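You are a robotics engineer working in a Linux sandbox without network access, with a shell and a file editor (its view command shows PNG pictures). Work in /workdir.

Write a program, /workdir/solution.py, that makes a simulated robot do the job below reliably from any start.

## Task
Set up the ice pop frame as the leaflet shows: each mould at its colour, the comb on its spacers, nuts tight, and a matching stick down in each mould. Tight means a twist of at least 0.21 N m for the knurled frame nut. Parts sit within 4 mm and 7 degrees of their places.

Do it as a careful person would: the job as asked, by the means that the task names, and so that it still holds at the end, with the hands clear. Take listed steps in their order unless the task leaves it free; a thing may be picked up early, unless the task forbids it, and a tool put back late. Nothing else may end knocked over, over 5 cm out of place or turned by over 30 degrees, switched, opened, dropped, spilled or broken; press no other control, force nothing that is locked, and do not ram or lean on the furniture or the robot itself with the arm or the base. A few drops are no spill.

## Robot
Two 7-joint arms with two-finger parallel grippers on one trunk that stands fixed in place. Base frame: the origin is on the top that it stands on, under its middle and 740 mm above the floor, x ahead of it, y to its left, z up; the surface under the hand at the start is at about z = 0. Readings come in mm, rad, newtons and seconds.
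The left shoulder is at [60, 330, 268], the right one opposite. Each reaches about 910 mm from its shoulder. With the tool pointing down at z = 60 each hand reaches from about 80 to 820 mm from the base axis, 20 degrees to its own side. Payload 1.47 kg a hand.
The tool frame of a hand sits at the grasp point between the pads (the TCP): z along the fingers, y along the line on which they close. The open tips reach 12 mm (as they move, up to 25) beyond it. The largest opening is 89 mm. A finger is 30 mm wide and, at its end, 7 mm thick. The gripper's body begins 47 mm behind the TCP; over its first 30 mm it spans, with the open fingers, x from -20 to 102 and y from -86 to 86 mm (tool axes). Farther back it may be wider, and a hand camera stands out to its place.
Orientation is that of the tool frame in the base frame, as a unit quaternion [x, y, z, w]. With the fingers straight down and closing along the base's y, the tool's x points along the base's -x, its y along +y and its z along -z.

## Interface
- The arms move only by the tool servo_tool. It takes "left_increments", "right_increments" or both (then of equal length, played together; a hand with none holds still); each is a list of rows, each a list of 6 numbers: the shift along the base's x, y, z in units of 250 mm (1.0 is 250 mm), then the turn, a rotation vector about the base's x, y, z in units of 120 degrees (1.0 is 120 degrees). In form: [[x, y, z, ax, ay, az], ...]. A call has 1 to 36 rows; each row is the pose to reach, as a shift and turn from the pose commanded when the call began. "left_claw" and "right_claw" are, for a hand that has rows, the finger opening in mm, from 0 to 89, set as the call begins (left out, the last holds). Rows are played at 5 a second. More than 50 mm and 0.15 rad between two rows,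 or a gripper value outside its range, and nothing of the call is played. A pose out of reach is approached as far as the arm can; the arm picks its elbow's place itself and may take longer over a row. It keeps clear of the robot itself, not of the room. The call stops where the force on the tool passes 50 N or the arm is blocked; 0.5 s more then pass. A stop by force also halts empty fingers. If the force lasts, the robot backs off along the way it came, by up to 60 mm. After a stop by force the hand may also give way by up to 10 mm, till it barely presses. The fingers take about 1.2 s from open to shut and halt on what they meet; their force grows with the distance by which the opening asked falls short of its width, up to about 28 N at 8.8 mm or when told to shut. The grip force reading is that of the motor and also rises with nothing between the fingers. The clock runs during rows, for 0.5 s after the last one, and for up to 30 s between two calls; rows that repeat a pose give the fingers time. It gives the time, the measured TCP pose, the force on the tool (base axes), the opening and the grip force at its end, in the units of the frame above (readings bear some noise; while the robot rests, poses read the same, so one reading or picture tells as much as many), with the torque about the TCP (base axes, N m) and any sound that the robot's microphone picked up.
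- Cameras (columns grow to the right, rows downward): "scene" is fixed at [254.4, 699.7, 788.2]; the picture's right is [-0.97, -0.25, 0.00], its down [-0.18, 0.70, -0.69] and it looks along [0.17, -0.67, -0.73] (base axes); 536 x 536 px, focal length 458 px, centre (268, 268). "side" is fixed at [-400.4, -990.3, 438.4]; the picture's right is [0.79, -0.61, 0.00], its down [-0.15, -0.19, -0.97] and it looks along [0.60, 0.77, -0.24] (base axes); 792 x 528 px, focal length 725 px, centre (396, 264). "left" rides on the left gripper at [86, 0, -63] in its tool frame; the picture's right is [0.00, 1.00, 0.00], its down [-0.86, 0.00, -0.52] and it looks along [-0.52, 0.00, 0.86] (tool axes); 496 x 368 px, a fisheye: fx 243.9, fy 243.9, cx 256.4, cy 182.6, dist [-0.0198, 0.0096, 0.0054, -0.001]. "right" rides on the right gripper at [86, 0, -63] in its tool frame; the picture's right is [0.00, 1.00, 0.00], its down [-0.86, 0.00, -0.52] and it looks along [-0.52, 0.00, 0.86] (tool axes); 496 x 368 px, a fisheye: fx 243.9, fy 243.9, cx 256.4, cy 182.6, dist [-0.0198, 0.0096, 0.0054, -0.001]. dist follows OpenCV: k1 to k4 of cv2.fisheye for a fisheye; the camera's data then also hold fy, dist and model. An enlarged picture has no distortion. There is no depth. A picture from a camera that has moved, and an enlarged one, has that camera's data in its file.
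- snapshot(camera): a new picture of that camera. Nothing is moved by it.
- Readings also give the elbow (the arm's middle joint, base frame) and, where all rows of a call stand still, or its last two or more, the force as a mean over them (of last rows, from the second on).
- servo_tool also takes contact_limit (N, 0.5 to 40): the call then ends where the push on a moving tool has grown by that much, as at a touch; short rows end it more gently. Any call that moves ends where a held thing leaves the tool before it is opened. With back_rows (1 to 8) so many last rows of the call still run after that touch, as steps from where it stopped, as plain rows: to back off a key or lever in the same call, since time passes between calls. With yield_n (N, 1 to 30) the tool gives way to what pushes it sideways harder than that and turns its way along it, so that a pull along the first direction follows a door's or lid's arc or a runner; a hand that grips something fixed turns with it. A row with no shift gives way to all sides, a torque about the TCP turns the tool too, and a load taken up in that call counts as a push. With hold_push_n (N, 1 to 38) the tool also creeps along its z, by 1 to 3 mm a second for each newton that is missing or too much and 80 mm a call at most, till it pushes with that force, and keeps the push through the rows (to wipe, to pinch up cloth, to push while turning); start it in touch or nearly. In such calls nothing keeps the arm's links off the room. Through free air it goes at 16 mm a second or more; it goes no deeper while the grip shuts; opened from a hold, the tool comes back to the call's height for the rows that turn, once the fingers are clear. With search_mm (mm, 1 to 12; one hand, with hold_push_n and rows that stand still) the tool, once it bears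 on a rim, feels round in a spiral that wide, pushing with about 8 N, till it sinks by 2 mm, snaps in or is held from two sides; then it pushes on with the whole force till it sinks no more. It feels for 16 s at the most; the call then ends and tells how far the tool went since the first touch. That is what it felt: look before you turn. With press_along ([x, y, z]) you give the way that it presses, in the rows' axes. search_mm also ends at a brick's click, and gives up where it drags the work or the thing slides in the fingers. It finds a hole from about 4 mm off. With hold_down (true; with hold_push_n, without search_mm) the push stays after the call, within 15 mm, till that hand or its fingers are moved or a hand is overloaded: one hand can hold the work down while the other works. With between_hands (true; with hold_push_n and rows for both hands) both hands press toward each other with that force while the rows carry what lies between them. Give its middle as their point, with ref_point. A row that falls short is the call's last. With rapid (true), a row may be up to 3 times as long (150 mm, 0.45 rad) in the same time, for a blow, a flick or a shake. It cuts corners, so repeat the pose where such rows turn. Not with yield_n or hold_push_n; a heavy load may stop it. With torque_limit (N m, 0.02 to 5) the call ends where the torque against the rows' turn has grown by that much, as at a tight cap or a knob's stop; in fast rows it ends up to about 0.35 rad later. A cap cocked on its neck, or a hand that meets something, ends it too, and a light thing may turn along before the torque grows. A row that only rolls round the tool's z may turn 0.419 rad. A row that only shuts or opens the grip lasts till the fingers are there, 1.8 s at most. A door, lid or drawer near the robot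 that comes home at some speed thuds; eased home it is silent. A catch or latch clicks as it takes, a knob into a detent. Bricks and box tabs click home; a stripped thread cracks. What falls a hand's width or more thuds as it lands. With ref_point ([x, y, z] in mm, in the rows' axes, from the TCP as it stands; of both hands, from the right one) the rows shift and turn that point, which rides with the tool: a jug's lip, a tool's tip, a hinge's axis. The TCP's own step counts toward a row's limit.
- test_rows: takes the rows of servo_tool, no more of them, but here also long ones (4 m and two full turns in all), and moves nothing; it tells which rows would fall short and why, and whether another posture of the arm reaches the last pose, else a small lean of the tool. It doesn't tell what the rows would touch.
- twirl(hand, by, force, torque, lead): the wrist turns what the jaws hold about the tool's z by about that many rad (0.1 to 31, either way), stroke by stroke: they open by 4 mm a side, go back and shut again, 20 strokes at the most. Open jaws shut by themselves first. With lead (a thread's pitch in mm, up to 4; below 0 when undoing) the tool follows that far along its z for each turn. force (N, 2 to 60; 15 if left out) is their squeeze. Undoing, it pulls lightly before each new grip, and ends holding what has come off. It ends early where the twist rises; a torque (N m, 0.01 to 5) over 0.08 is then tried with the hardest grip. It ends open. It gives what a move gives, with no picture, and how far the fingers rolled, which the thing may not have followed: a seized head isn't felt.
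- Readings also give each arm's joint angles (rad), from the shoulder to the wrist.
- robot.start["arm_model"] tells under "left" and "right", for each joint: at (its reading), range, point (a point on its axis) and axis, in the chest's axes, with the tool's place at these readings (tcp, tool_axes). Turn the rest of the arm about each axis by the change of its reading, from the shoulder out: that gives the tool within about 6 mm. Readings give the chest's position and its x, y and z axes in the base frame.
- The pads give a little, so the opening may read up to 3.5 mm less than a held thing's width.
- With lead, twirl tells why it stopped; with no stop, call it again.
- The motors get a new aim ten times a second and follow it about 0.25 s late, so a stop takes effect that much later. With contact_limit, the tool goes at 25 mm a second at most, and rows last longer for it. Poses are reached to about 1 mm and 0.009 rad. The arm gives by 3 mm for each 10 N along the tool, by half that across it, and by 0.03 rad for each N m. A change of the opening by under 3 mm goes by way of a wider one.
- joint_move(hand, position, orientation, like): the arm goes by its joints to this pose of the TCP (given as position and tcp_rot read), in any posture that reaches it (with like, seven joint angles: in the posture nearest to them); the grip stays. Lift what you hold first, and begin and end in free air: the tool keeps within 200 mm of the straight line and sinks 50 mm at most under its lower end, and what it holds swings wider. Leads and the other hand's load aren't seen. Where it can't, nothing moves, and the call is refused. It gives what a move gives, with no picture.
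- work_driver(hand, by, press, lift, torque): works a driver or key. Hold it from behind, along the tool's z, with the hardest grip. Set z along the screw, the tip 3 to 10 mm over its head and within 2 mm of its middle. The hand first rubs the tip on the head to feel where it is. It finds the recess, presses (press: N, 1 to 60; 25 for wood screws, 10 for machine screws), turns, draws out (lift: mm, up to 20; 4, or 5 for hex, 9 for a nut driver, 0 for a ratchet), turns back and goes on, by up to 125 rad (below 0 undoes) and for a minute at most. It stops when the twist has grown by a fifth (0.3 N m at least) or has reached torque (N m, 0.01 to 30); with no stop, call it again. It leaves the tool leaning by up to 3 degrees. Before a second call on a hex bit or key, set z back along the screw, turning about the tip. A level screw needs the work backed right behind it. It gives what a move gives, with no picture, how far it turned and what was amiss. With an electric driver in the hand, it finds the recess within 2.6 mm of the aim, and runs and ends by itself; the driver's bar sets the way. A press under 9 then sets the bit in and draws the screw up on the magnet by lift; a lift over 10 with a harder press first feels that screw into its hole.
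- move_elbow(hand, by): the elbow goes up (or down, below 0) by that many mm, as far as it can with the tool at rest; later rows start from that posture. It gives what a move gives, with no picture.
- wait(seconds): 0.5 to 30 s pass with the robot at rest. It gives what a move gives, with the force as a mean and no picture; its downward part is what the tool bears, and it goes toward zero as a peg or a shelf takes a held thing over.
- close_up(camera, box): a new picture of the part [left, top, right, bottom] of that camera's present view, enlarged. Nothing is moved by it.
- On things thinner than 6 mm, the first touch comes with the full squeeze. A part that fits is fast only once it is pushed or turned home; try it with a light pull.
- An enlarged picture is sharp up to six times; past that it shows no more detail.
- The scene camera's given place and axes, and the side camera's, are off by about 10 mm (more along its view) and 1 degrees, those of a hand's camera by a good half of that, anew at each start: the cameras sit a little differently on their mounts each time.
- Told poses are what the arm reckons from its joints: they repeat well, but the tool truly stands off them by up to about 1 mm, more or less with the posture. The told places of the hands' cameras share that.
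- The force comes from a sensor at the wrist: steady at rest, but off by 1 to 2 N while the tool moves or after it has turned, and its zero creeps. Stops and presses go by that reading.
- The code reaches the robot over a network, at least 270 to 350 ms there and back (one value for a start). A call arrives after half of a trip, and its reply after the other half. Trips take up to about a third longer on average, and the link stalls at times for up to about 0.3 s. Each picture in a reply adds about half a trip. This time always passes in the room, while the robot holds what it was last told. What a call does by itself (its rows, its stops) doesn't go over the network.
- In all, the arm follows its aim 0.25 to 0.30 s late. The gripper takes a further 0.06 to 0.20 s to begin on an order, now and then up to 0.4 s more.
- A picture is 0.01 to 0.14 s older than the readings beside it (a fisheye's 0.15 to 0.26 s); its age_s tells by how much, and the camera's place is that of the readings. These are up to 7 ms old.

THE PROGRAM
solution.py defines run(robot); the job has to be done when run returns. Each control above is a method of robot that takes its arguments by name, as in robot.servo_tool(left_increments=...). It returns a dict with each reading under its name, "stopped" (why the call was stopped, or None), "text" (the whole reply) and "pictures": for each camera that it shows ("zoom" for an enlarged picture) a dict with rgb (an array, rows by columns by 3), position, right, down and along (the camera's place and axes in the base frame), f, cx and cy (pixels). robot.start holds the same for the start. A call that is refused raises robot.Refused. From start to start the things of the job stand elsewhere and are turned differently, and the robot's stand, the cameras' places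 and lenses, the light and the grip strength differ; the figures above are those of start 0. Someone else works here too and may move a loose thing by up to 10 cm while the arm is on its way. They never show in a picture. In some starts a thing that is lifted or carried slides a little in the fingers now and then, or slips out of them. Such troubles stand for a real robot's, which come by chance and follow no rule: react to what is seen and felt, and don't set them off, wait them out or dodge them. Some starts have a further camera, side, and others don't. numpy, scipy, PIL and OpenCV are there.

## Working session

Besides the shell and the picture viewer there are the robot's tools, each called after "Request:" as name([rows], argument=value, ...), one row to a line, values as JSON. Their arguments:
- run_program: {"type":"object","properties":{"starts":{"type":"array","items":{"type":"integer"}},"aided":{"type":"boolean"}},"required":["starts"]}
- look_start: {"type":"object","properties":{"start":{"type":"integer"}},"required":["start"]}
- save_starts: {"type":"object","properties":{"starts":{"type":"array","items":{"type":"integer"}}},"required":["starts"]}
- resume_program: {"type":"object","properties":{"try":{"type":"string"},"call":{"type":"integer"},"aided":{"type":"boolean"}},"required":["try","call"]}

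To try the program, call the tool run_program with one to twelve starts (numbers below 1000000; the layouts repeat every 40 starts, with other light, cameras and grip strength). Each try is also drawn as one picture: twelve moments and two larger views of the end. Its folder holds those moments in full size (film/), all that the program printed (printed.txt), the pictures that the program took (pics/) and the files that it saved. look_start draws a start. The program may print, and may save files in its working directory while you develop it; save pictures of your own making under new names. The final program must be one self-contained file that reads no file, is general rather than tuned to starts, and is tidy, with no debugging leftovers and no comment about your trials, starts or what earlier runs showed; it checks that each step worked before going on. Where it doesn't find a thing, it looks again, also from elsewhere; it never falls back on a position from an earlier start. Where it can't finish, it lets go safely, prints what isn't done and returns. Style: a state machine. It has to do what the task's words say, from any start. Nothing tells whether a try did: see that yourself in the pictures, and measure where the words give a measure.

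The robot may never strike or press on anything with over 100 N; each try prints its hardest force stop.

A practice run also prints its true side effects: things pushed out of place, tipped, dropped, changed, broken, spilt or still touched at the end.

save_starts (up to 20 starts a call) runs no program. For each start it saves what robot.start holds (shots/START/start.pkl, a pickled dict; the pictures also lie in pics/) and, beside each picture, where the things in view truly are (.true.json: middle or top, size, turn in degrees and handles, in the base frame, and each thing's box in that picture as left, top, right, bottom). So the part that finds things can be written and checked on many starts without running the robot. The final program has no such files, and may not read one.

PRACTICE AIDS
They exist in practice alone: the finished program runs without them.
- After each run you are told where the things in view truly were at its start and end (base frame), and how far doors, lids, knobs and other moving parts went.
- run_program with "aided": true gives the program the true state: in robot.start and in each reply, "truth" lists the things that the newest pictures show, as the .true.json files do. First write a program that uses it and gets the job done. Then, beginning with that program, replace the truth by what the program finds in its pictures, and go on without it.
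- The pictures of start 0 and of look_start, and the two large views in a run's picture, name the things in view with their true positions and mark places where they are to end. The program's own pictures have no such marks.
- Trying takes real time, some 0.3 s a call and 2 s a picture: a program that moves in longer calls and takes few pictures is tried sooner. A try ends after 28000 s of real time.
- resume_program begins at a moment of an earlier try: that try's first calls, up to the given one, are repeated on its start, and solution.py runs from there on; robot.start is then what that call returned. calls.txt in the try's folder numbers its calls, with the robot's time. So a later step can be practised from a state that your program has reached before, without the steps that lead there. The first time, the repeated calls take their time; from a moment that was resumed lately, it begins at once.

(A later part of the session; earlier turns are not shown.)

```bash
cd /workdir && cat src/f_motion.py
```

```text
# ---------------------------------------------------------------- moving

CAMERA = shift([86, 0, -63]) @ turn(Y * -31.1 * DEG) @ turn(Z * np.pi / 2)
STAND_BALLS = np.array([[-10, 0, 25, 58], [-10, 0, 70, 52], [-85, 0, 85, 40]]
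                       + [[-22 - 0.135 * z, 0, z, 27] for z in range(120, 1000, 30)])
JOINT_LEVERS = np.array([450, 500, 300, 400, 200, 270, 100])
OPEN = 89.0


class Trouble(Exception):
    """A step did not go as planned."""


class NoWay(Trouble):
    """An arm can't get to a pose."""


@functools.cache
def pointing_down(yaw, pitch=0.0):
    """The tool's axes with its x, the camera's side, toward yaw. Pitch lifts that side."""
    return turn(Z * yaw) @ turn(X * np.pi) @ turn(Y * pitch)


def blend(start, goal, share):
    return shift(share * (goal - start)[:3, 3]) @ about(start[:3, 3], share * turn_between(start, goal)) @ start


def between(start, goal, step=45.0):
    """Poses along the straight way from start to goal, at most a row apart."""
    count = int(max(norm((goal - start)[:3, 3]) / step, norm(turn_between(start, goal)) / 0.13)) + 1
    return [blend(start, goal, k / count) for k in range(1, count + 1)]


def ball_gaps(balls, others):
    return (distance.cdist(balls[:, :3], others[:, :3]) - others[:, 3]).min(1, initial=np.inf) - balls[:, 3]


class Space:
    """The boxes of some bodies, and some balls, that are to be kept clear of."""

    def __init__(self, bodies, balls=NO_BALLS):
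        boxes = [(inverse(body.pose @ pose), half, corner) for body in bodies for pose, half, corner in body.shape.boxes]
        boxes.append((shift(Z * 500), np.array([5000, 5000, 500]), 0))
        self.backs, self.halves, self.corners = map(np.array, zip(*boxes))
        self.balls = balls

    def box_gaps(self, points, which):
        backs, corners = self.backs[which], self.corners[which][:, None]
        out = np.abs(points @ backs[:, :3, :3].transpose(0, 2, 1) + backs[:, None, :3, 3]) - self.halves[which][:, None]
        x, y, z = out[..., 0] + corners, out[..., 1] + corners, out[..., 2]
        side = np.hypot(np.maximum(x, 0), np.maximum(y, 0)) + np.minimum(np.maximum(x, y), 0) - corners
        return np.hypot(np.maximum(side, 0), np.maximum(z, 0)) + np.minimum(np.maximum(side, z), 0)

    def gap(self, balls, enough=30.0, floor=True):
        """How far these balls are from the nearest thing, up to what is enough."""
        middle = balls[:, :3].mean(0, keepdims=True)
        spread = np.max(norm(balls[:, :3] - middle) + balls[:, 3])
        near = self.box_gaps(middle, slice(None))[:, 0] < spread + enough
        near[-1] &= floor
        to_boxes = (self.box_gaps(balls[:, :3], near) - balls[:, 3]).min(initial=enough)
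        return min(to_boxes, ball_gaps(balls, self.balls).min())

    def way_out(self, balls, way=Z, room=12, floor=True):
        """The shift along this way after which these balls have so much room."""
        return way * next((far for far in range(0, 130, 5) if self.gap(balls + [*way * far, 0], floor=floor) > room), 130)


class Arm:
    """One arm with its hand and camera."""

    def __init__(self, cell, hand):
        self.cell, self.hand = cell, hand
        chest = shift(cell.readings["chest position"])
        chest[:3, :3] = np.transpose(cell.readings["chest axes"])
        self.linkage = Linkage(cell.readings["arm_model"][hand], chest)
        self.lens = cell.readings["pictures"][hand]
        self.mount = Mount()
        self.load = self.load_in_tool = None
        self.aim = self.pose

    def reading(self, name):
        return np.array(self.cell.readings[f"{self.hand}_{name}"], float)

    @property
    def pose(self):
        pose = shift(self.reading("position"))
        pose[:3, :3] = Rotation.from_quat(self.reading("tcp_rot")).as_matrix()
        return pose

    @property
    def joints(self):
        return self.reading("joint angles")

    @property
    def opening(self):
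        return float(np.clip(self.reading("gripper_width"), 0, OPEN))

    @property
    def other(self):
        return next(arm for arm in self.cell.arms if arm is not self)

    @property
    def is_gripping(self):
        return self.opening > 1.5 and self.reading("gripper_force") > 8

    def carried_balls(self):
        """Balls for the hand and its load, in the tool frame."""
        load = [move_balls(self.load_in_tool, shape_balls(self.load.shape))] if self.load else []
        return np.vstack([hand_balls(self.opening)] + load)

    def balls(self, joints):
        return np.vstack([self.linkage.balls(joints), move_balls(self.linkage.forward(joints)[0], self.carried_balls())])

    def gap(self, space, joints, carried):
        """How far the arm, with these balls at its tool, is from the room and from its own upper links."""
        links, carried = self.linkage.balls(joints), move_balls(self.linkage.forward(joints)[0], carried)
        folded = min(ball_gaps(carried, links[:9]).min() - 15, 200 * (2.62 - joints[5]))
        return min(space.gap(carried), space.gap(links[3:], 40) - 10, folded)

    def swing(self, pose):
        """The bearing of the wrist from the shoulder, and the heading of the camera's side, for a pose."""
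        bearing = heading(pose[:3, 3] - 250 * pose[:3, 2] - self.linkage.shoulder)
        return np.array([bearing, bearing + wrap(heading(pose[:3, 1]) + np.pi / 2 - bearing)])

    def effort(self, goal, start=None):
        """About how many seconds a move to this pose takes; more to reach backward, or behind the stand."""
        start = self.pose if start is None else start
        swing = self.swing(goal)
        seconds = max(*np.abs(swing - self.swing(start)) * [2.2, 1.5], norm(goal[:3, 3] - start[:3, 3]) / 200)
        inward = -np.sign(self.linkage.shoulder[1]) * swing[0]
        return seconds + 6 * max(0, abs(inward) - 1.4) + 30 * max(0, inward - 1.6)

    def picture(self, point=None, width=None, slope=1.0):
        """A view that is so many mm wide about a point, or else a wide one whose borders lie at that slope."""
        size, f = np.array(self.lens["rgb"].shape[1::-1]), self.lens["f"]
        centre = np.array([self.lens["cx"], 0.0])
        if point is not None:
            local = apply(inverse(self.pose @ CAMERA @ self.mount.pose), point)
            centre += [0, self.lens["cy"]] + f * np.arctan2(norm(local[:2]), local[2]) * unit(local[:2])
            slope = min(slope, width / 2 / norm(local))
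        half = min(f * np.arctan(np.sqrt(2) * slope) / np.sqrt(2), size[1] / 2)
        centre = np.clip(centre, half, size - half)
        reply = self.cell.call("close_up", camera=self.hand, box=[int(v) for v in (*(centre - half), *(centre + half))])
        hand = [Body(shape, self.pose @ pose) for shape in (FINGER, KNUCKLE) for pose in finger_poses(self.opening)]
        balls = np.vstack([self.linkage.balls(self.joints), self.other.balls(self.other.joints), STAND_BALLS[9:]])
        return View(reply["pictures"]["zoom"], self.mount, hand + [Body(PALM, self.pose)] + self.cell.trunk, balls)

    def picture_of(self, part):
        return self.picture(part.bulk, 600 if part.kind is COMBS else 170, slope=1.4)

    def rows(self, poses):
        start = self.aim
        rows = [[*(pose[:3, 3] - start[:3, 3]) / 250, *turn_between(start, pose) / (120 * DEG)] for pose in poses]
        return {f"{self.hand}_increments": np.array(rows).tolist()}

    def one_call(self, poses):
        """As many of these poses as one call can take."""
        start = self.pose
        return list(itertools.takewhile(lambda pose: norm(turn_between(start, pose)) < 3.0, poses[:34]))

    def play(self, poses, claw=None, **options):
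        """Takes the tool through these poses. Returns why it was stopped, or None."""
        if claw is not None:
            options[f"{self.hand}_claw"] = float(claw)
        stopped = self.cell.call("servo_tool", **self.rows(poses), **options)["stopped"]
        off = norm(self.pose[:3, 3] - poses[-1][:3, 3]) > 2.5 or norm(turn_between(self.pose, poses[-1])) > 0.02
        self.aim = blend(poses[-1], self.pose, 1.0 if stopped or off else 0.2)
        if self.load and not self.is_gripping:
            self.cell.call("wait", seconds=1.5)
        if self.load and ("left the tool" in (stopped or "") or not self.is_gripping):
            raise Trouble(f"the {self.load} slipped out of the fingers")
        return stopped

    def grip_to(self, opening):
        self.play([self.aim], opening)

    def can_reach(self, poses):
        return "fall short" not in self.cell.call("test_rows", **self.rows(poses))["text"]

    def confirm(self, poses):
        if not self.can_reach(poses):
            raise NoWay(f"the {self.hand} hand would fall short")

    def move(self, poses):
        """Plays poses through free air, and makes sure that the last one was reached."""
        stopped = self.play(poses)
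        if stopped or norm(self.pose[:3, 3] - poses[-1][:3, 3]) > 8 or norm(turn_between(self.pose, poses[-1])) > 0.06:
            raise Trouble(stopped or f"the {self.hand} hand fell short")

    def lift_clear(self):
        """Lifts the load clear of what is round it, straight up or else the way that the hand came.

        A lying stick is first drawn out from under things. Returns whether the load came free.
        """
        space, balls, start = self.cell.space(self.load), self.load.balls(), self.aim
        out = np.zeros(3)
        if self.load.kind is STICKS and tilt_of(self.load.pose) > 1:
            out = space.way_out(balls * [1, 1, 1, 0], self.load.pose[:3, 2], 3, floor=False) + Z * 1.5
        ends = [out + space.way_out(balls + [*out, 0], way) for way in (Z, -start[:3, 2])]
        ways = [between(start, shift(out) @ start, 20) + between(shift(out) @ start, shift(end) @ start, 20) for end in ends]
        caught = self.play(ways[0] if self.can_reach(ways[0]) else ways[1], contact_limit=8)
        if caught:
            self.play(between(self.aim, start, 20), contact_limit=12)
        return not caught

    def back_out(self):
        """Lets go, and draws the hand back from whatever is near it."""
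        if self.is_gripping or self.opening < 1.5:
            self.grip_to(min(self.opening + 8, OPEN))
        if self.pose[2, 3] < 220:
            self.play(between(self.aim, self.aim @ shift(-Z * 50)), contact_limit=10)

    def raised(self, joints, z):
        """The angles with the tool at height z, drawn in or let out as far as the arm's reach needs."""
        pose = self.linkage.forward(joints)[0]
        out = unit((pose[:3, 3] - self.linkage.shoulder) * [1, 1, 0])
        for stretch in (0, -50, 50, -130):
            angles = self.linkage.follow(joints, shift(Z * (z - pose[2, 3]) + out * stretch) @ pose, swivel=0.0)
            if angles is not None:
                return angles
        return joints

    def stations(self, knots):
        """Joint angles along straight lines between these knots, half a row apart, with a rest at each knot."""
        path = []
        for start, end in zip(knots, knots[1:]):
            poses = [self.linkage.forward(joints)[0] for joints in np.linspace(start, end, 9)]
            rows = np.cumsum([0] + [max(norm(b[:3, 3] - a[:3, 3]) / 42, norm(turn_between(a, b)) / 0.128, 1e-6)
                                    for a, b in zip(poses, poses[1:])])
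            if rows[-1] > 0.03:
                shares = np.interp(np.linspace(0, rows[-1], 2 * int(rows[-1]) + 3), rows, np.linspace(0, 1, 9))
                path += [start + share * (end - start) for share in shares[1:]] + [end, end]
        return path[:-2] or [knots[-1]] * 2

    def route(self, end, space):
        """The best way to these joint angles, straight or up, over and down, or None."""
        start, carried = self.joints, self.carried_balls()
        least = min(4, *[self.gap(space, joints, carried) for joints in (start, end)]) - 0.7
        top = max(self.linkage.forward(joints)[0][2, 3] for joints in (start, end))
        best, best_cost = None, np.inf
        for rise in (None, 0, 35, 80, 140, 220):
            knots = [start, end] if rise is None else [start, *[self.raised(q, top + rise) for q in (start, end)], end]
            path = self.stations(knots)
            cost = len(path)
            for joints in path:
                gap = self.gap(space, joints, carried) if cost < best_cost else -np.inf
                cost += np.square(max(0, 26 - gap) / 7) if gap > least else np.inf
            if cost < best_cost:
                best, best_cost = path, cost
        return best

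    def detour(self, end, space):
        """A way to these joint angles round whatever is in between, with ample room if possible, or None."""
        return self.grow_way(end, space, 25) or self.grow_way(end, space, 12)

    def grow_way(self, end, space, room):
        """A way that keeps this much room, grown at random from both of its ends, or None."""
        start, carried, dice = self.linkage.posture(self.pose), self.carried_balls(), np.random.default_rng(0)
        ends = np.array([self.joints if start is None else start, end])
        least = np.array([self.gap(space, joints, carried) - 1 for joints in ends])

        def is_free(joints):
            out = (self.linkage.forward(joints)[1][4] - self.linkage.shoulder) @ turn(Z * self.linkage.sense * joints[0])[:3, 0]
            needed = min(room, *(least + 25 * np.abs(joints - ends).max(1)))
            return out > 75 and self.gap(space, joints, carried) > needed

        def is_open(a, b):
            return all(map(is_free, np.linspace(b, a, 2 + int(np.abs((a - b) * JOINT_LEVERS).sum() / 25))[:-1]))

        trees = [[[joints]] for joints in ends]
        for _ in range(400):
            target = dice.uniform([ends[:, 0].min() - 0.6, -1.1, 0, 0.8, 0, -0.5, -2.8],
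                                  [ends[:, 0].max() + 0.6, 0.8, 0, 2.8, 0, 0.5, 2.8])
            target[5] += np.pi - target[1] - target[3]
            reached = []
            for tree in sorted(trees, key=len):
                chain = min(tree, key=lambda chain: norm((chain[-1] - target) * JOINT_LEVERS))
                if not reached:
                    target = chain[-1] + (target - chain[-1]) * min(1, 120 / norm((target - chain[-1]) * JOINT_LEVERS))
                if not is_open(chain[-1], target):
                    break
                tree.append(chain + [target])
                reached.append(tree)
            if len(reached) == 2:
                rest, knots = trees[0][-1][1:] + trees[1][-1][-2::-1], [ends[0]]
                while rest:
                    skip = next((k for k in range(len(rest) - 1, 0, -1) if is_open(knots[-1], rest[k])), 0)
                    knots, rest = knots + [rest[skip]], rest[skip + 1:]
                return self.stations(knots)
        return None

    def drive(self, path, goal, onward=()):
        """Follows a route. Where the elbow would stray too far from it, the arm first takes the planned posture."""
        rows = [(joints, self.linkage.forward(joints)[0]) for joints in path[1:-1:2]] + [(path[-1], goal)]
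        space = self.cell.space(self.load, balls=self.other.balls(self.other.joints))
        while rows:
            usable = max(1, self.rows_in_posture(space, rows))
            poses = self.one_call([pose for _, pose in rows[:usable]])
            if len(poses) > 3:
                self.confirm(poses)
            self.move(poses)
            planned, rows = rows[len(poses) - 1][0], rows[len(poses):]
            ahead = rows[:6] or [(self.linkage.follow(planned, pose, swivel=0.0), pose) for pose in onward]
            if self.rows_in_posture(space, ahead) < len(ahead):
                self.take_posture(planned, poses[-1])

    def take_posture(self, joints, pose):
        """Goes over to these joint angles for the same pose, or failing that lifts the elbow out of harm's way."""
        try:
            self.cell.call("joint_move", hand=self.hand, position=pose[:3, 3].tolist(), like=joints.tolist(),
                           orientation=Rotation.from_matrix(pose[:3, :3]).as_quat().tolist())
        except Trouble:
            self.cell.call("move_elbow", hand=self.hand, by=300)
        self.aim = self.pose

    def rows_in_posture(self, space, rows):
        """How many of these rows the arm can take with its links close enough to the planned ones."""
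        joints = self.joints
        for count, (planned, pose) in enumerate(rows):
            joints = self.linkage.follow(joints, pose)
            if joints is None or planned is None:
                return count
            links = self.linkage.balls(joints)[3:]
            off = norm(links - self.linkage.balls(planned)[3:]).max()
            if off > 230 or (off > 30 and space.gap(links) < 22) or abs(joints[2]) > max(1.3, abs(planned[2]) + 0.5):
                return count
        return len(rows)

    def travel(self, goal, opening=None, onward=()):
        """Goes to a pose in free air, from which the onward poses can be reached. The other arm makes way.

        The fingers close to the opening before the way, or open to it after it.
        """
        if opening and opening < self.opening - 1:
            self.grip_to(opening)
        end, space = self.linkage.posture(goal), self.cell.space(self.load)
        path = None if end is None else self.route(end, space) or self.detour(end, space)
        if not path:
            raise NoWay(f"no free way for the {self.hand} arm")
        postures = path[::-2] + [self.linkage.follow(end, pose) for pose in [*onward, shift(Z * 40) @ goal]]
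        self.other.make_way(np.vstack([self.balls(joints) for joints in postures if joints is not None]))
        self.drive(path, goal, onward)
        if opening and opening > self.opening + 1:
            self.grip_to(opening)
        if onward:
            self.confirm(onward)

    def gap_to(self, joints, swept):
        """How far the arm is from the balls that the other one sweeps. Its shoulder can't leave, and needs less room."""
        gaps = ball_gaps(self.balls(joints), swept)
        return min(gaps[3:].min(), 1.5 * gaps[:3].min())

    def make_way(self, swept):
        """Parks the arm clear of these balls, and well away from the work, unless it is clear already."""
        if self.gap_to(self.joints, swept) > 45:
            return
        space = self.cell.space(self.load, balls=self.other.balls(self.other.joints))
        roll = np.clip(self.joints[6], -2.5, 2.5)
        postures = [np.array([bearing, shoulder, 0, elbow, 0, np.pi - shoulder - elbow, roll])
                    for bearing in np.arange(-160, 161, 20) * DEG
                    for shoulder, elbow in ((-0.5, 2.35), (0.0, 1.9), (0.3, 1.2), (-0.7, 1.9))]
        work = swept[:, :3].mean(0)
        postures.sort(key=lambda joints: np.abs(joints - self.joints).max()
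                      - min(norm(self.linkage.forward(joints)[0][:3, 3] - work), 750) / 280)
        parkings = [(joints, self.gap_to(joints, swept)) for joints in postures
                    if self.gap(space, joints, self.carried_balls()) > 15]
        parkings.sort(key=lambda pair: -min(pair[1], 100) // 10)
        for way, count in ((self.route, 12), (self.detour, 2)):
            for joints, gap in parkings[:count]:
                if gap > 25 and (path := way(joints, space)):
                    with contextlib.suppress(NoWay):
                        self.drive(path, self.linkage.forward(joints)[0])
                        if self.gap_to(self.joints, swept) < min(gap - 5, 60):
                            self.take_posture(joints, self.aim)
                        return
        raise NoWay(f"the {self.hand} arm can't make way")
```

```bash
cd /workdir && cat src/h_lookout.py; cat tr.sh; cat exp/trace.py | head -80
```

```text
# ---------------------------------------------------------------- looking

SEEN = 0.55


class Lookout:
    """Keeps the cell's knowledge of the things up to date."""

    def __init__(self, cell):
        self.cell = cell

    def look(self, points, far, views, arms=None, pitches=(28,), width=None):
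        """Adds the most telling new view of these points to the views."""
        arm = self.cell.go_to_see(points, far, views, arms, pitches)
        views.append(arm.picture(np.mean(points, axis=0), width) if width else arm.picture())
        views[-1].robot_bodies += [Body(arm.load.shape, arm.load.pose) for arm in self.cell.arms if arm.load]

    def first_looks(self):
        """Lifts each hand where it is and tips its camera down, to find the table and with it the wall."""
        cell, views = self.cell, []
        balls = np.vstack([arm.balls(arm.linkage.told) for arm in cell.arms] + [STAND_BALLS[:3]])
        for arm in sorted(cell.arms, key=lambda arm: -arm.pose[2, 3]):
            goal = arm.pose @ about(Z * -200, Y * (25 * DEG - np.arcsin(arm.pose[2, 0])))
            goal[2, 3] = 400
            arm.move(between(arm.pose, goal))
            views.append(arm.picture(slope=1.4))
        fixed = [View(picture, Mount(), (), balls) for name, picture in cell.robot.start["pictures"].items()
                 if name not in HANDS]
        cell.table = find_table(views + fixed, [arm.linkage.shoulder for arm in cell.arms])
        return views

    def survey(self):
        """Finds how the cameras sit on the hands, and every thing on the table. Returns the labels' colours."""
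        cell, frame = self.cell, None
        views = [] if cell.table else self.first_looks()
        for count in (9, 11, 13, 15):
            while len(views) < count:
                self.look(cell.table_points(), 470, views)
            for arm in cell.arms:
                shift_mount(arm.mount, views)
            if comb := find_part(views, COMBS, "blue", Ground(cell.table.pose, TABLE_SIZE, 5.0), [], 0):
                fit(views, [Freedom(comb, ON_TABLE)], [], (12, 8, 5, 3), True, self.mount_freedoms(0.1))
                if frame := find_fixture(views, FRAME, cell.table, [comb]):
                    break
        else:
            raise Trouble("the frame or the comb wasn't found")
        cell.frame, cell.things = frame, [frame, comb]
        self.calibrate(views, (4, 3, 2, 2))
        comb.refit(views, cell.things)
        self.find_missing(views)
        near = self.near_views()
        views += near
        self.calibrate(views, (6, 4))
        labels = self.read_labels(views)
        self.calibrate(views, (4, 3, 2, 2))
        if any(support([view for view in near if view.mount is one.mount], frame, cell.things)[0] < SEEN for one in near):
            raise Trouble("the frame isn't where it was")
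        for thing in cell.things:
            fit(views, [thing.freedom() if isinstance(thing, Part) else Freedom(thing, ON_TABLE)], cell.things, (3, 2))
        self.search(views)
        return labels

    def near_views(self):
        """Views of the frame from near by, with each camera and from several sides."""
        near, points = [], apply(self.cell.frame.pose, [[x, 0, PLATE_TOP] for x in SLOTS])
        for arm in self.cell.arms:
            own = []
            with contextlib.suppress(NoWay):
                for pitches in ((0,), (25, -15), (0,)):
                    self.look(points, 230, own, [arm], pitches)
            near += own
        return near

    def mount_freedoms(self, spread):
        """Lets each camera turn about its hand's TCP, and shift by about so many mm."""
        return [Freedom(arm.mount, (spread, spread, 2 * spread, 0.7, 0.7, 0.7), shift(inverse(CAMERA)[:3, 3]))
                for arm in self.cell.arms]

    def calibrate(self, views, reaches):
        """Fits both camera mounts closely, to views of the frame, the comb and their own fingers."""
        cell = self.cell
        free = [Freedom(body, ON_TABLE) for body in [cell.frame] + cell.parts(COMBS)]
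        free += [Freedom(finger, (0.2, 0.2, 0.2, 0, 0, 0)) for view in views[-6:] for finger in view.fingers]
        fit(views, free, cell.things, reaches, mounts=self.mount_freedoms(1.5))

    def read_labels(self, views):
        """Turns the known frame so that its labels are on its -y side, and returns their colours."""
        frame = self.cell.frame
        patch = np.array([[x, -47, z] for x in np.linspace(-17, 17, 6) for z in (58, 62, 72, 76)])
        for _ in range(6):
            readings = []
            for pose in (frame.pose, frame.pose @ turn(Z * np.pi)):
                votes = np.zeros((len(SLOTS), len(COLOURS)))
                for view, (k, x) in itertools.product(views, enumerate(SLOTS)):
                    points = apply(pose, patch + X * x)
                    if unit(view.eye - points[0]) @ pose[:3, 1] < -0.2:
                        shown = view.shows(points, [thing for thing in self.cell.things if thing is not frame])
                        columns, rows = np.int32(np.rint(view.project(points[shown]))).T
                        votes[k] += np.bincount(view.colours[rows, columns], minlength=len(COLOURS))
                readings.append((votes[:, [COLOURS.index(colour) for colour in FLAVOURS]], pose))
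            votes, frame.pose = max(readings, key=lambda reading: reading[0].sum())
            labels = [FLAVOURS[k] for k in votes.argmax(1)]
            if sorted(labels) == sorted(2 * FLAVOURS) and np.all(votes.max(1) > 8 + 0.6 * votes.sum(1)):
                return labels
            sides = [[x, y, 66] for x in SLOTS for y in (-49, 49)]
            self.look(apply(frame.pose, sides), 300, views, pitches=(-15,))
        raise Trouble("the frame's labels can't be read")

    def missing(self):
        shapes = [thing.shape for thing in self.cell.things]
        return ([shape for shape in FIXTURES if shape not in shapes],
                [(kind, colour) for kind, colour, count in PARTS for _ in range(count - len(self.cell.parts(kind, colour)))])

    def find_missing(self, views):
        """Adds to the known things whichever of the missing ones these views show."""
        cell = self.cell
        fixtures, parts = self.missing()
        for shape in fixtures:
            cell.things += filter(None, [find_fixture(views, shape, cell.table, cell.things)])
        ground = Ground(cell.table.pose, TABLE_SIZE, 5.0)
        for kind, colour in parts:
            cell.things += filter(None, [self.find(views, kind, colour, ground)])

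    def find(self, views, kind, colour, ground):
        """A part of this kind and colour that wasn't known, in a seat or else over this ground, or None."""
        things = self.cell.things
        for seat in self.cell.seats:
            part = Part(kind, colour, seat.pose)
            if seat.holds(part) and not any(map(seat.holds, self.cell.parts())):
                if part.refit(views, things) > 0.7 and colour_share(views, part, things) > 0.7 and seat.holds(part):
                    return part
        return find_part(views, kind, colour, ground, things)

    def search(self, views):
        """Looks over the table from more and more places, as long as a part is missing."""
        for far in (400, 330, 330, 330, 280):
            self.find_missing(views)
            if not self.missing()[1]:
                return
            for _ in range(3):
                self.look(self.cell.table_points(), far, views)
        self.find_missing(views)

    def rescan(self, point):
        """Looks anew around a point, forgets what is no longer where it was, and finds it again."""
        cell, views = self.cell, []
        for _ in range(3):
            self.look(circle(200, 20, point[:2], 6).tolist() + [[*point[:2], 20]], 370, views)
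        self.follow_frame(views)
        cell.things = [thing for thing in cell.things if thing is cell.frame or not self.doubts(views, thing)]
        self.search(views)

    def study(self, part):
        """Finds from near by how a part lies, or that it isn't there."""
        cell, views = self.cell, []
        size = 130 + 2 * part.shape.radius
        for pitches in ((28, 0), (0,), (0, -15)):
            try:
                self.look([part.bulk], 150 + size / 2, views, pitches=pitches, width=size)
            except NoWay:
                self.look([part.bulk], 270 + size / 2, views, pitches=(28, 0), width=size)
        self.fit_frame(views)
        cell.things.remove(part)
        ground = Ground(flat(*part.bulk[:2], 0), (size, size), 3.0)
        found = self.find(views, part.kind, part.colour, ground)
        if found:
            found.studied = True
            cell.things.append(found)

    def doubts(self, views, thing, within=2.5):
        """Whether these views should show a good deal of a thing, and don't."""
        others = self.cell.things
        share, tried = support(views, thing, others, within)
        if tried < 0.12 * len(thing.shape.points):
            return False
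        return share < 0.5 or (thing.colour not in (None, "white") and colour_share(views, thing, others) < 0.35)

    def check_around(self, view, point):
        """Makes sure that the things near a point are where they were."""
        things = self.cell.things
        for thing in things:
            if norm(thing.middle - point) < thing.shape.radius + 70 and self.doubts([view], thing, within=4):
                raise Trouble(f"something has changed around {np.round(thing.middle)}")

    def fit_frame(self, views, span=8.0):
        """Fits the frame, with what sits in it. Returns whether these views bear it out."""
        cell, frame = self.cell, self.cell.frame
        group = [frame] + cell.riders
        before, start = [thing.pose for thing in group], frame.pose
        for reach in (0, span):
            frame.pose = shift(-Z * start[2, 3]) @ start
            if reach:
                slide(views, frame, cell.things, reach)
            for rider in group[1:]:
                rider.pose = frame.pose @ inverse(start) @ rider.pose
            fit(views, [Freedom(frame, (4, 4, 0.3, 0, 0, 2), riders=group[1:])], cell.things, (6, 3, 2))
            shares, counts = np.array([support(views, thing, cell.things, within=0.8) for thing in group]).T
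            if shares @ counts >= SEEN * counts.sum():
                return True
            for thing, pose in zip(group, before):
                thing.pose = pose
        return False

    def follow_frame(self, views):
        """Finds the frame again if it has been moved, and takes what sits in it along."""
        cell, frame = self.cell, self.cell.frame
        for _ in range(4):
            if self.fit_frame(views):
                return
            for _ in range(2):
                self.look(apply(frame.pose, oblong(450, 200, 40)), 420, views)
            found = find_fixture(views, FRAME, cell.table, [], least_share=0.3)
            if found:
                half_turn = turn(Z * np.pi * (found.pose[:3, 0] @ frame.pose[:3, 0] < 0))
                change = found.pose @ half_turn @ inverse(frame.pose)
                for thing in [frame] + cell.riders:
                    thing.pose = change @ thing.pose
        raise Trouble("the frame wasn't found again")

    def fit_load(self, arm, views, roll=0.3):
        """Finds how the load sits between the fingers, where it may have slid along the pads and turned on them.

        Its distance from the camera shows least, so that is left as it was unless the picture speaks against it.
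        """
        part, others, start = arm.load, self.cell.things, arm.load.pose
        pads = arm.pose @ shift(Z * (tip_reach(arm.opening) - 7))
        sight = pads @ turn(Y * -46 * DEG)
        guesses = [(0, 0, 0.1, 0, 0.12), (0, 0, 2, 0, 0.04)]
        for skew in (0, 5) if part.kind is MOULDS else (0,):
            guesses += [(angle, 16, 2, skew, -skew / 60) for angle in (0, 7, -7, 15, -15, 25, -25)]
        results = []
        for angle, span, freedom, skew, bonus in guesses:
            part.pose = about(pads[:3, 3], pads[:3, 1] * angle * DEG) @ start
            spread = 3, 0.5, freedom, roll + skew, 0.3 + 2 * freedom, 0.3 + skew
            if span:
                slide(views, part, others, span, (pads[:3, 0], pads[:3, 2]))
            fit(views, [Freedom(part, spread, sight)], others, (10 + 2 * skew, 6 + skew, 3 + skew // 2, 2, 2))
            results.append((support(views, part, others, 0.4, evenly=True)[0] + bonus, part.pose))
            if len(results) > 1 and max(share for share, _ in results) > 0.88 - 0.03 * skew:
                break
        share, pose = max(results, key=lambda pair: pair[0])
        part.pose = pose if share > 0.5 else start
        arm.load_in_tool = inverse(arm.pose) @ part.pose
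        return share > 0.5
#!/bin/bash
# tr.sh run pattern before after
grep -m1 -B$3 -A$4 "$2" runs/$1/notes.txt | cut -c1-170
def _sh(T): return '(%.1f %.1f %.1f|%.1f %.1f %.1f)'%(*T[:3,3],*Rotation.from_matrix(T[:3,:3]).as_euler('xyz',degrees=True))
def _d(A,B): return '[%.1f %.1f %.1f|%.1f %.1f %.1f]'%(*(B[:3,3]-A[:3,3]),*turn_between(A,B)/DEG)
def _wrap(cls,name,after):
    f=getattr(cls,name)
    @functools.wraps(f)
    def w(s,*a,**k):
        gen=after(s,*a,**k);next(gen);t=time.process_time()
        try: r=f(s,*a,**k)
        except Trouble as e: LOG.note('TROUBLE',name,str(e)[:200]);raise
        try: gen.send((r,time.process_time()-t))
        except StopIteration: pass
        return r
    setattr(cls,name,w)
def _state(name):
    def after(s):
        r,dt=yield
        p=s.transfer;c=s.cell
        pickle.dump((LOG.n,name,[(next(k for k,v in globals().items() if v is b.shape),b.colour,b.pose,getattr(b,'at_rest',None),bool(getattr(b,'seat',None))) for b in c.things+[c.table]],[a.mount.pose for a in c.arms],c.things.index(p.part) if p and p.part in c.things else None),_SF);_SF.flush()
        if name=='survey':
            LOG.note('survey cpu %.0f'%dt,_sh(c.frame.pose),*[_sh(a.mount.pose) for a in c.arms],'missing',len(s.lookout.missing()[0]),[(k.name,cc) for k,cc in s.lookout.missing()[1]],[str(b)+_sh(b.pose) for b in c.parts() if not b.at_rest])
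        elif name=='choose' and r==s.approach: LOG.note('== %s %s %s w%d/%d p%d r%d cost %.1f -> %s cpu %.1f'%(p.part,_sh(p.part.pose),p.arm.hand,p.grip.width,p.grip.opening,p.grip.pitch,p.grip.roll,p.cost,p.seat or _sh(p.goal),dt))
        elif name=='grip': LOG.note('  grip',p.arm.opening,p.arm.reading('wrist_force'))
        elif name in('lower','tighten','feel'): LOG.note(' ',name,_d(p.goal,p.part.pose),p.arm.reading('wrist_force'),p.arm.reading('moment'))
        elif name in('recover','inspect','give_up','finish') or dt>3: LOG.note(' ',name,'cpu %.1f'%dt)
    return after
for _n in 'survey choose approach grip lift rake redirect carry aim lower feel tighten release check recover inspect finish give_up drag'.split():
    if hasattr(Job,_n): _wrap(Job,_n,_state(_n))
def _refit(s,views,*a,**k):
    p=s.pose;r,dt=yield
    if len(views)<3: LOG.note('    refit',s,_d(p,s.pose),'%.2f'%r)
_wrap(Part,'refit',_refit)
def _fl(s,arm,view,**k):
    p=arm.load.pose;r,dt=yield
    I=inverse(arm.pose);G=shift(Z*arm.load.kind.grip_height);LOG.note('    load',_d(I@p@G,I@arm.load.pose@G),'%.2f %d'%support(view if isinstance(view,list) else [view],arm.load,s.cell.things,.3))
_wrap(Lookout,'fit_load',_fl)
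def _ff(s,views,*a,**k):
    p=s.cell.frame.pose;r,dt=yield
    LOG.note('    frame',r,_d(p,s.cell.frame.pose),'%.2f %d'%support(views,s.cell.frame,s.cell.things,.8))
_wrap(Lookout,'fit_frame',_ff)
def run(robot):
    global _SF
    _SF=open('states.pkl','wb')
    job=Job(Logged(robot))
    try: job.run()
    finally: print('t',LOG.t,'calls',LOG.n)
def _tv(s,*a,**k):
    r,dt=yield
    if dt>2: LOG.note('    travel cpu %.1f'%dt)
_wrap(Arm,'travel',_tv)
def _dt(s,*a,**k):
    r,dt=yield
    LOG.note('    detour',r and len(r),'cpu %.1f'%dt)
_wrap(Arm,'detour',_dt)
import builtins
_np=[0]
def print(*a,**k):
    if 'file' in k: return builtins.print(*a,**k)
    t=' '.join(map(str,a));_np[0]+=1
    if _np[0]<5 or not t.startswith('Trouble'): builtins.print(t[:100])
```

```bash
cd /workdir && for r in 034_start91; do grep -n "==\|TROUBLE\|DROP\|drop" runs/$r/notes.txt | cut -c1-190 | tail -40; done; cat exp/drop.py
```

```text
1: 51   105 TROUBLE survey the frame isn't where it was
4: 99   204 == orange mould (415.5 393.6 8.0|-0.0 -0.0 107.1) left w56/70 p0 r0 cost 1.3 -> orange mould at -120 mm cpu 0.1
12:117   235 == orange mould (333.7 367.6 8.0|0.0 -0.0 107.7) left w56/70 p0 r0 cost 1.3 -> orange mould at +24 mm cpu 0.1
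20:137   266 == pink mould (351.5 310.4 8.0|-0.0 -0.0 107.4) left w56/70 p0 r0 cost 1.4 -> pink mould at +120 mm cpu 0.1
28:154   294 == pink mould (398.2 450.1 8.0|-0.0 -0.0 107.7) left w56/70 p0 r0 cost 1.9 -> pink mould at -72 mm cpu 0.1
36:171   322 == green mould (315.8 424.7 8.0|-0.0 -0.0 107.6) left w56/70 p0 r0 cost 1.8 -> green mould at -24 mm cpu 0.1
44:188   349 == green mould (466.3 160.3 -0.0|0.0 -0.0 -3.4) left w56/70 p0 r0 cost 1.9 -> green mould at +72 mm cpu 0.1
53:205   376 == white spacer (188.5 -154.0 0.0|-0.0 -0.0 -118.7) left w20/34 p0 r0 cost 0.9 -> white spacer at +170 mm cpu 0.7
61:225   410 == white spacer (236.4 274.2 0.0|0.0 -0.0 -134.3) right w20/34 p0 r0 cost 3.1 -> white spacer at -170 mm cpu 0.4
69:245   442 == blue comb (255.3 58.9 0.0|0.0 -0.0 -91.3) left w40/40 p22 r0 cost 4.2 -> (213.3 59.8 0.0|0.0 -0.0 -91.3) cpu 1.2
74:258   468 == blue comb (215.4 58.9 0.0|0.0 -0.0 -91.6) left w36/50 p0 r0 cost 1.3 -> blue comb at +0 mm cpu 0.0
82:276   493 == yellow nut (114.1 -235.6 0.0|-0.0 -0.0 -64.6) left w28/42 p-20 r0 cost 7.3 -> yellow nut at +170 mm cpu 1.0
84:283   507 TROUBLE approach the yellow nut isn't where it was
87:294   526 == yellow nut (54.4 -185.4 0.0|0.0 -0.0 -150.0) left w28/42 p10 r0 cost 5.8 -> yellow nut at +170 mm cpu 1.0
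97:314   562 == yellow nut (350.8 -105.3 121.2|0.0 -0.0 -90.0) left w28/42 p0 r0 cost 0.7 -> yellow nut at +170 mm cpu 0.4
103:323   639 == yellow nut (350.2 -105.7 117.5|0.0 -0.0 -92.3) left w28/42 p0 r0 cost 1.1 -> yellow nut at +170 mm cpu 0.4
110:335   733 == yellow nut (160.7 298.8 0.0|0.0 0.0 142.3) right w28/42 p-20 r0 cost 9.8 -> yellow nut at -170 mm cpu 0.5
119:360   785 == yellow nut (350.9 233.7 120.8|-0.0 0.0 103.9) right w28/42 p0 r0 cost 1.7 -> yellow nut at -170 mm cpu 0.4
125:369   862 == yellow nut (350.3 233.4 117.0|-0.0 0.0 104.9) right w28/42 p0 r0 cost 2.3 -> yellow nut at -170 mm cpu 0.4
132:380   950 == orange stick (390.2 -228.3 4.0|0.0 0.0 84.9) right w16/30 p0 r0 cost 1.8 -> orange stick at -120 mm cpu 0.1
140:398   979 == orange stick (321.9 -318.8 4.0|0.0 0.0 84.9) right w16/30 p0 r0 cost 1.8 -> orange stick at +24 mm cpu 0.0
143:408   997 DROP orange stick (375.9 -224.0 156.3|-2.0 2.1 85.1)
144:411  1004 TROUBLE travel the orange stick slipped out of the fingers
145:411  1004 TROUBLE carry the orange stick slipped out of the fingers
149:430  1031 == orange stick (375.4 -227.6 73.1|-26.6 82.5 57.3) right w16/23 p90 r0 cost 26.7 -> (223.0 105.5 6.1|90.0 90.0 0.0) cpu 1.9
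153:440  1047 TROUBLE lift the orange stick is caught
157:460  1075 TROUBLE choose the orange stick can't be gripped as it seems to lie
161:478  1103 TROUBLE choose the orange stick can't be gripped as it seems to lie
165:496  1134 == orange stick (374.7 -225.3 73.3|20.7 83.1 104.3) left w16/23 p90 r0 cost 33.3 -> (94.0 -202.7 6.1|-60.0 90.0 0.0) cpu 1.9
169:510  1163 TROUBLE lift the orange stick is caught
173:535  1203 == orange stick (374.6 -225.0 74.3|21.2 83.3 104.9) right w16/23 p-90 r0 cost 37.5 -> (223.0 -110.5 6.1|-90.0 90.0 0.0) cpu 1.9
177:546  1223 TROUBLE lift the orange stick is caught
181:568  1258 == orange stick (375.2 -227.7 71.8|-16.3 83.0 67.2) left w16/23 p-90 r0 cost 31.5 -> (94.0 -202.7 6.1|-60.0 90.0 0.0) cpu 1.8
185:577  1276 TROUBLE lift the orange stick is caught
189:605  1324 TROUBLE choose the orange stick can't be gripped as it seems to lie
193:625  1362 == orange stick (375.3 -225.6 73.7|20.2 83.2 103.8) right w16/23 p-110 r0 cost 39.7 -> (232.0 -102.7 6.1|-120.0 90.0 0.0) cpu 1.9
_DR={'on':False,'rng':None,'n':0}
_carry=Job.carry;_move=Arm.move
@functools.wraps(_carry)
def _c(s):
    if _DR['rng'] is None: _DR['rng']=np.random.default_rng(int(abs(sum(s.cell.robot.start['left_position'])*1000+s.cell.robot.start['pictures']['left']['f']*977)))
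    _DR['on']=_DR['rng'].random()<DROPS.get(s.transfer.part.kind.name,0) and s.tries<1
    try: return _carry(s)
    finally: _DR['on']=False
Job.carry=_c
def _m(s,poses):
    if not(_DR['on'] and s.load and len(poses)>5): return _move(s,poses)
    _DR['on']=False
    k=int(_DR['rng'].integers(1,len(poses)-3));_move(s,poses[:k])
    LOG.note('DROP',s.load,_sh(s.load.pose))
    load,s.load=s.load,None
    s.play(poses[k:k+3],min(s.opening+4,OPEN));s.load=load
    s.play([s.aim],0)
    _move(s,poses[k+3:])
Arm.move=_m
```

```bash
cd /workdir && sed -n 145,215p runs/034_start91/notes.txt | cut -c1-200; ls runs/034_start91 runs/034_start91/pics | head -30; cat lg.py; cat ov.py
```

```text
411  1004 TROUBLE carry the orange stick slipped out of the fingers
422  1019     frame True [0.1 0.6 0.8|-0.0 -0.0 -0.1] 0.92 1004
422  1019   recover cpu 1.7
430  1031     frame True [-0.6 0.6 -0.1|0.0 -0.0 0.0] 0.80 326
430  1031 == orange stick (375.4 -227.6 73.1|-26.6 82.5 57.3) right w16/23 p90 r0 cost 26.7 -> (223.0 105.5 6.1|90.0 90.0 0.0) cpu 1.9
435  1039     refit orange stick [0.3 1.4 0.6|-0.9 3.5 0.4] 0.86
437  1044   grip 16.0 [0.3 0.2 0. ]
439  1046 stopped servo_tool stopped in row 2 (right hand): the force on the tool changed by as much as was asked; the commanded pose now lies on the row's line, as far along as the tool got
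440  1047 TROUBLE lift the orange stick is caught
452  1063     frame True [0.5 -0.5 -0.1|-0.0 0.0 -0.1] 0.94 1094
452  1063   recover cpu 1.6
460  1075     frame True [-0.4 0.1 0.2|-0.0 -0.0 0.1] 0.83 320
460  1075 TROUBLE choose the orange stick can't be gripped as it seems to lie
469  1090     frame True [0.0 -0.2 -0.1|0.0 0.0 -0.1] 0.97 1122
469  1090   recover cpu 1.6
478  1103     frame True [-0.0 0.4 -0.2|0.0 -0.0 0.0] 0.55 596
478  1103 TROUBLE choose the orange stick can't be gripped as it seems to lie
487  1120     frame True [0.2 -0.8 0.0|0.0 -0.0 -0.0] 0.96 1015
487  1120   recover cpu 2.0
496  1134     frame True [0.0 0.8 0.2|-0.0 0.0 -0.0] 0.64 593
496  1134 == orange stick (374.7 -225.3 73.3|20.7 83.1 104.3) left w16/23 p90 r0 cost 33.3 -> (94.0 -202.7 6.1|-60.0 90.0 0.0) cpu 1.9
505  1155     refit orange stick [0.3 -1.1 0.1|-0.9 -1.4 -0.0] 0.85
507  1160   grip 16.0 [ 0.1 -0.1 -0.1]
509  1162 stopped servo_tool stopped in row 2 (left hand): the force on the tool changed by as much as was asked; the commanded pose now lies on the row's line, as far along as the tool got
510  1163 TROUBLE lift the orange stick is caught
527  1191     frame True [0.3 0.3 0.5|-0.0 -0.0 -0.1] 0.83 933
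527  1191   recover cpu 1.9
535  1203     frame True [-0.4 0.5 -0.4|0.0 -0.0 0.1] 0.69 406
535  1203 == orange stick (374.6 -225.0 74.3|21.2 83.3 104.9) right w16/23 p-90 r0 cost 37.5 -> (223.0 -110.5 6.1|-90.0 90.0 0.0) cpu 1.9
541  1216     refit orange stick [-0.1 -0.6 1.5|-1.9 -6.2 -0.6] 0.97
543  1220   grip 16.3 [ 0.  -0.2  0.5]
545  1222 stopped servo_tool stopped in row 2 (right hand): the force on the tool changed by as much as was asked; the commanded pose now lies on the row's line, as far along as the tool got
546  1223 TROUBLE lift the orange stick is caught
558  1242     frame True [-0.1 -0.4 -0.1|-0.0 -0.0 -0.1] 0.90 952
558  1242   recover cpu 1.8
568  1258     frame True [-0.4 0.4 0.0|0.0 -0.0 0.1] 0.83 322
568  1258 == orange stick (375.2 -227.7 71.8|-16.3 83.0 67.2) left w16/23 p-90 r0 cost 31.5 -> (94.0 -202.7 6.1|-60.0 90.0 0.0) cpu 1.8
572  1268     refit orange stick [1.4 2.8 4.1|-1.7 -1.5 -0.0] 0.95
574  1272   grip 16.3 [0.1 0.  0.2]
576  1274 stopped servo_tool stopped in row 2 (left hand): the force on the tool changed by as much as was asked; the commanded pose now lies on the row's line, as far along as the tool got
577  1276 TROUBLE lift the orange stick is caught
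595  1306     frame True [-0.2 0.4 0.2|-0.0 -0.0 -0.4] 0.95 1110
595  1306   recover cpu 1.8
605  1324     frame True [-1.0 0.0 0.1|0.0 -0.0 0.2] 0.93 349
605  1324 TROUBLE choose the orange stick can't be gripped as it seems to lie
616  1348     frame True [1.0 -0.4 0.0|0.0 -0.0 -0.1] 0.73 1121
616  1348   recover cpu 2.0
625  1362     frame True [-0.9 0.5 -0.4|0.0 -0.0 0.1] 0.55 571
625  1362 == orange stick (375.3 -225.6 73.7|20.2 83.2 103.8) right w16/23 p-110 r0 cost 39.7 -> (232.0 -102.7 6.1|-120.0 90.0 0.0) cpu 1.9
629  1368     refit orange stick [-0.0 -0.1 1.6|-1.4 -4.7 -0.3] 0.97
631  1374   grip 16.3 [0.1 0.1 0.2]
638  1381     load [-0.0 -0.5 -0.0|-0.2 -0.2 -0.5] 0.71 476
639  1386   lower [-0.3 0.0 -1.0|0.1 0.2 0.0] [0.1 0.2 0.1] [0.   0.04 0.02]
642  1388     refit orange stick [-0.8 -1.3 0.0|-0.0 -0.0 -1.2] 0.87
643  1392   give_up cpu 0.0
runs/034_start91:
calls.txt
film
film.png
log.pkl
notes.txt
pics
printed.txt
solution.py
states.pkl

runs/034_start91/pics:
000_left.json
000_left.png
000_right.json
000_right.png
000_scene.json
000_scene.png
000_side.json
000_side.png
002_zoom.json
002_zoom.png
004_zoom.json
004_zoom.png
008_zoom.json
008_zoom.png
012_zoom.json
012_zoom.png
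016_zoom.json
016_zoom.png
from dev import *
import sys
from scipy.spatial.transform import Rotation as R
run=sys.argv[1];a,b=int(sys.argv[2]),int(sys.argv[3]);full=len(sys.argv)>4
L=readlog(run);cur={}
for n,name,k,r in L:
    prev=dict(cur)
    if isinstance(r,dict): cur.update(r)
    if not a<=n<=b: continue
    if isinstance(r,str): print(n,name,'REFUSED',r);continue
    h=k.get('hand') or k.get('camera') or ('left' if 'left_increments' in k else 'right')
    if name in('close_up','test_rows'): print(n,name,h,r['text'][:200] if 'short' in r['text'] else '');continue
    s=''
    if h+'_increments' in k:
        row=np.array(k[h+'_increments'][-1]);p=np.array(prev[h+'_position'])+row[:3]*250;Q=R.from_rotvec(row[3:]*2*np.pi/3)*R.from_quat(prev[h+'_tcp_rot'])
        s='rows %d err %s %s'%(len(k[h+'_increments']),np.round(cur[h+'_position']-p,1),np.round((R.from_quat(cur[h+'_tcp_rot'])*Q.inv()).as_rotvec()*57.3,1))
    print(n,'%.1f'%cur['t'],name,h,{x:y for x,y in k.items() if 'incr' not in x and x not in('hand','like','position','orientation')},s,'pos',cur[h+'_position'],'F',cur[h+'_wrist_force'],'M',cur[h+'_moment'],'g',cur[h+'_gripper_width'],cur[h+'_gripper_force'],(r.get('stopped') or '')[:60])
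    if full: print('    ',r['text'][:int(sys.argv[4])])
from dev import *
import sys
g=load();run=sys.argv[1];ims=[]
for a in sys.argv[3:]:
    n=int(a.rstrip('br'));c,V,p=at(g,run,n,'b' in a)
    ims.append(overlay(g,V[0],[] if 'r' in a else c.things+[b for b in V[0].robot_bodies if b.shape is g['FINGER']],c.things))
mont(ims,'v/a.png',int(2/float(sys.argv[2])),float(sys.argv[2]))
```

```bash
cd /workdir && python3 lg.py 034_start91 431 441; python3 lg.py 034_start91 505 511;  python3 lg.py 034_start91 626 640; python3 ov.py 034_start91 0.5 426 430 435 629
```

```text
Traceback (most recent call last):
  File "/workdir/lg.py", line 5, in <module>
    L=readlog(run);cur={}
  File "/workdir/dev.py", line 28, in readlog
    out=[];f=open(f'{run}/log.pkl','rb')
             ~~~~^^^^^^^^^^^^^^^^^^^^^^^
FileNotFoundError: [Errno 2] No such file or directory: '034_start91/log.pkl'
Traceback (most recent call last):
  File "/workdir/lg.py", line 5, in <module>
    L=readlog(run);cur={}
  File "/workdir/dev.py", line 28, in readlog
    out=[];f=open(f'{run}/log.pkl','rb')
             ~~~~^^^^^^^^^^^^^^^^^^^^^^^
FileNotFoundError: [Errno 2] No such file or directory: '034_start91/log.pkl'
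Traceback (most recent call last):
  File "/workdir/lg.py", line 5, in <module>
    L=readlog(run);cur={}
  File "/workdir/dev.py", line 28, in readlog
    out=[];f=open(f'{run}/log.pkl','rb')
             ~~~~^^^^^^^^^^^^^^^^^^^^^^^
FileNotFoundError: [Errno 2] No such file or directory: '034_start91/log.pkl'
Traceback (most recent call last):
  File "/workdir/ov.py", line 5, in <module>
    n=int(a.rstrip('br'));c,V,p=at(g,run,n,'b' in a)
                                ~~^^^^^^^^^^^^^^^^^^
  File "/workdir/dev.py", line 79, in at
    S=states(run);st=[s for s in S if s[0]>=n];st=st[0] if st and not before else [s for s in S if s[0]<n][-1]
  File "/workdir/dev.py", line 63, in states
    out=[];f=open(f'{run}/states.pkl','rb')
             ~~~~^^^^^^^^^^^^^^^^^^^^^^^^^^
FileNotFoundError: [Errno 2] No such file or directory: '034_start91/states.pkl'
```

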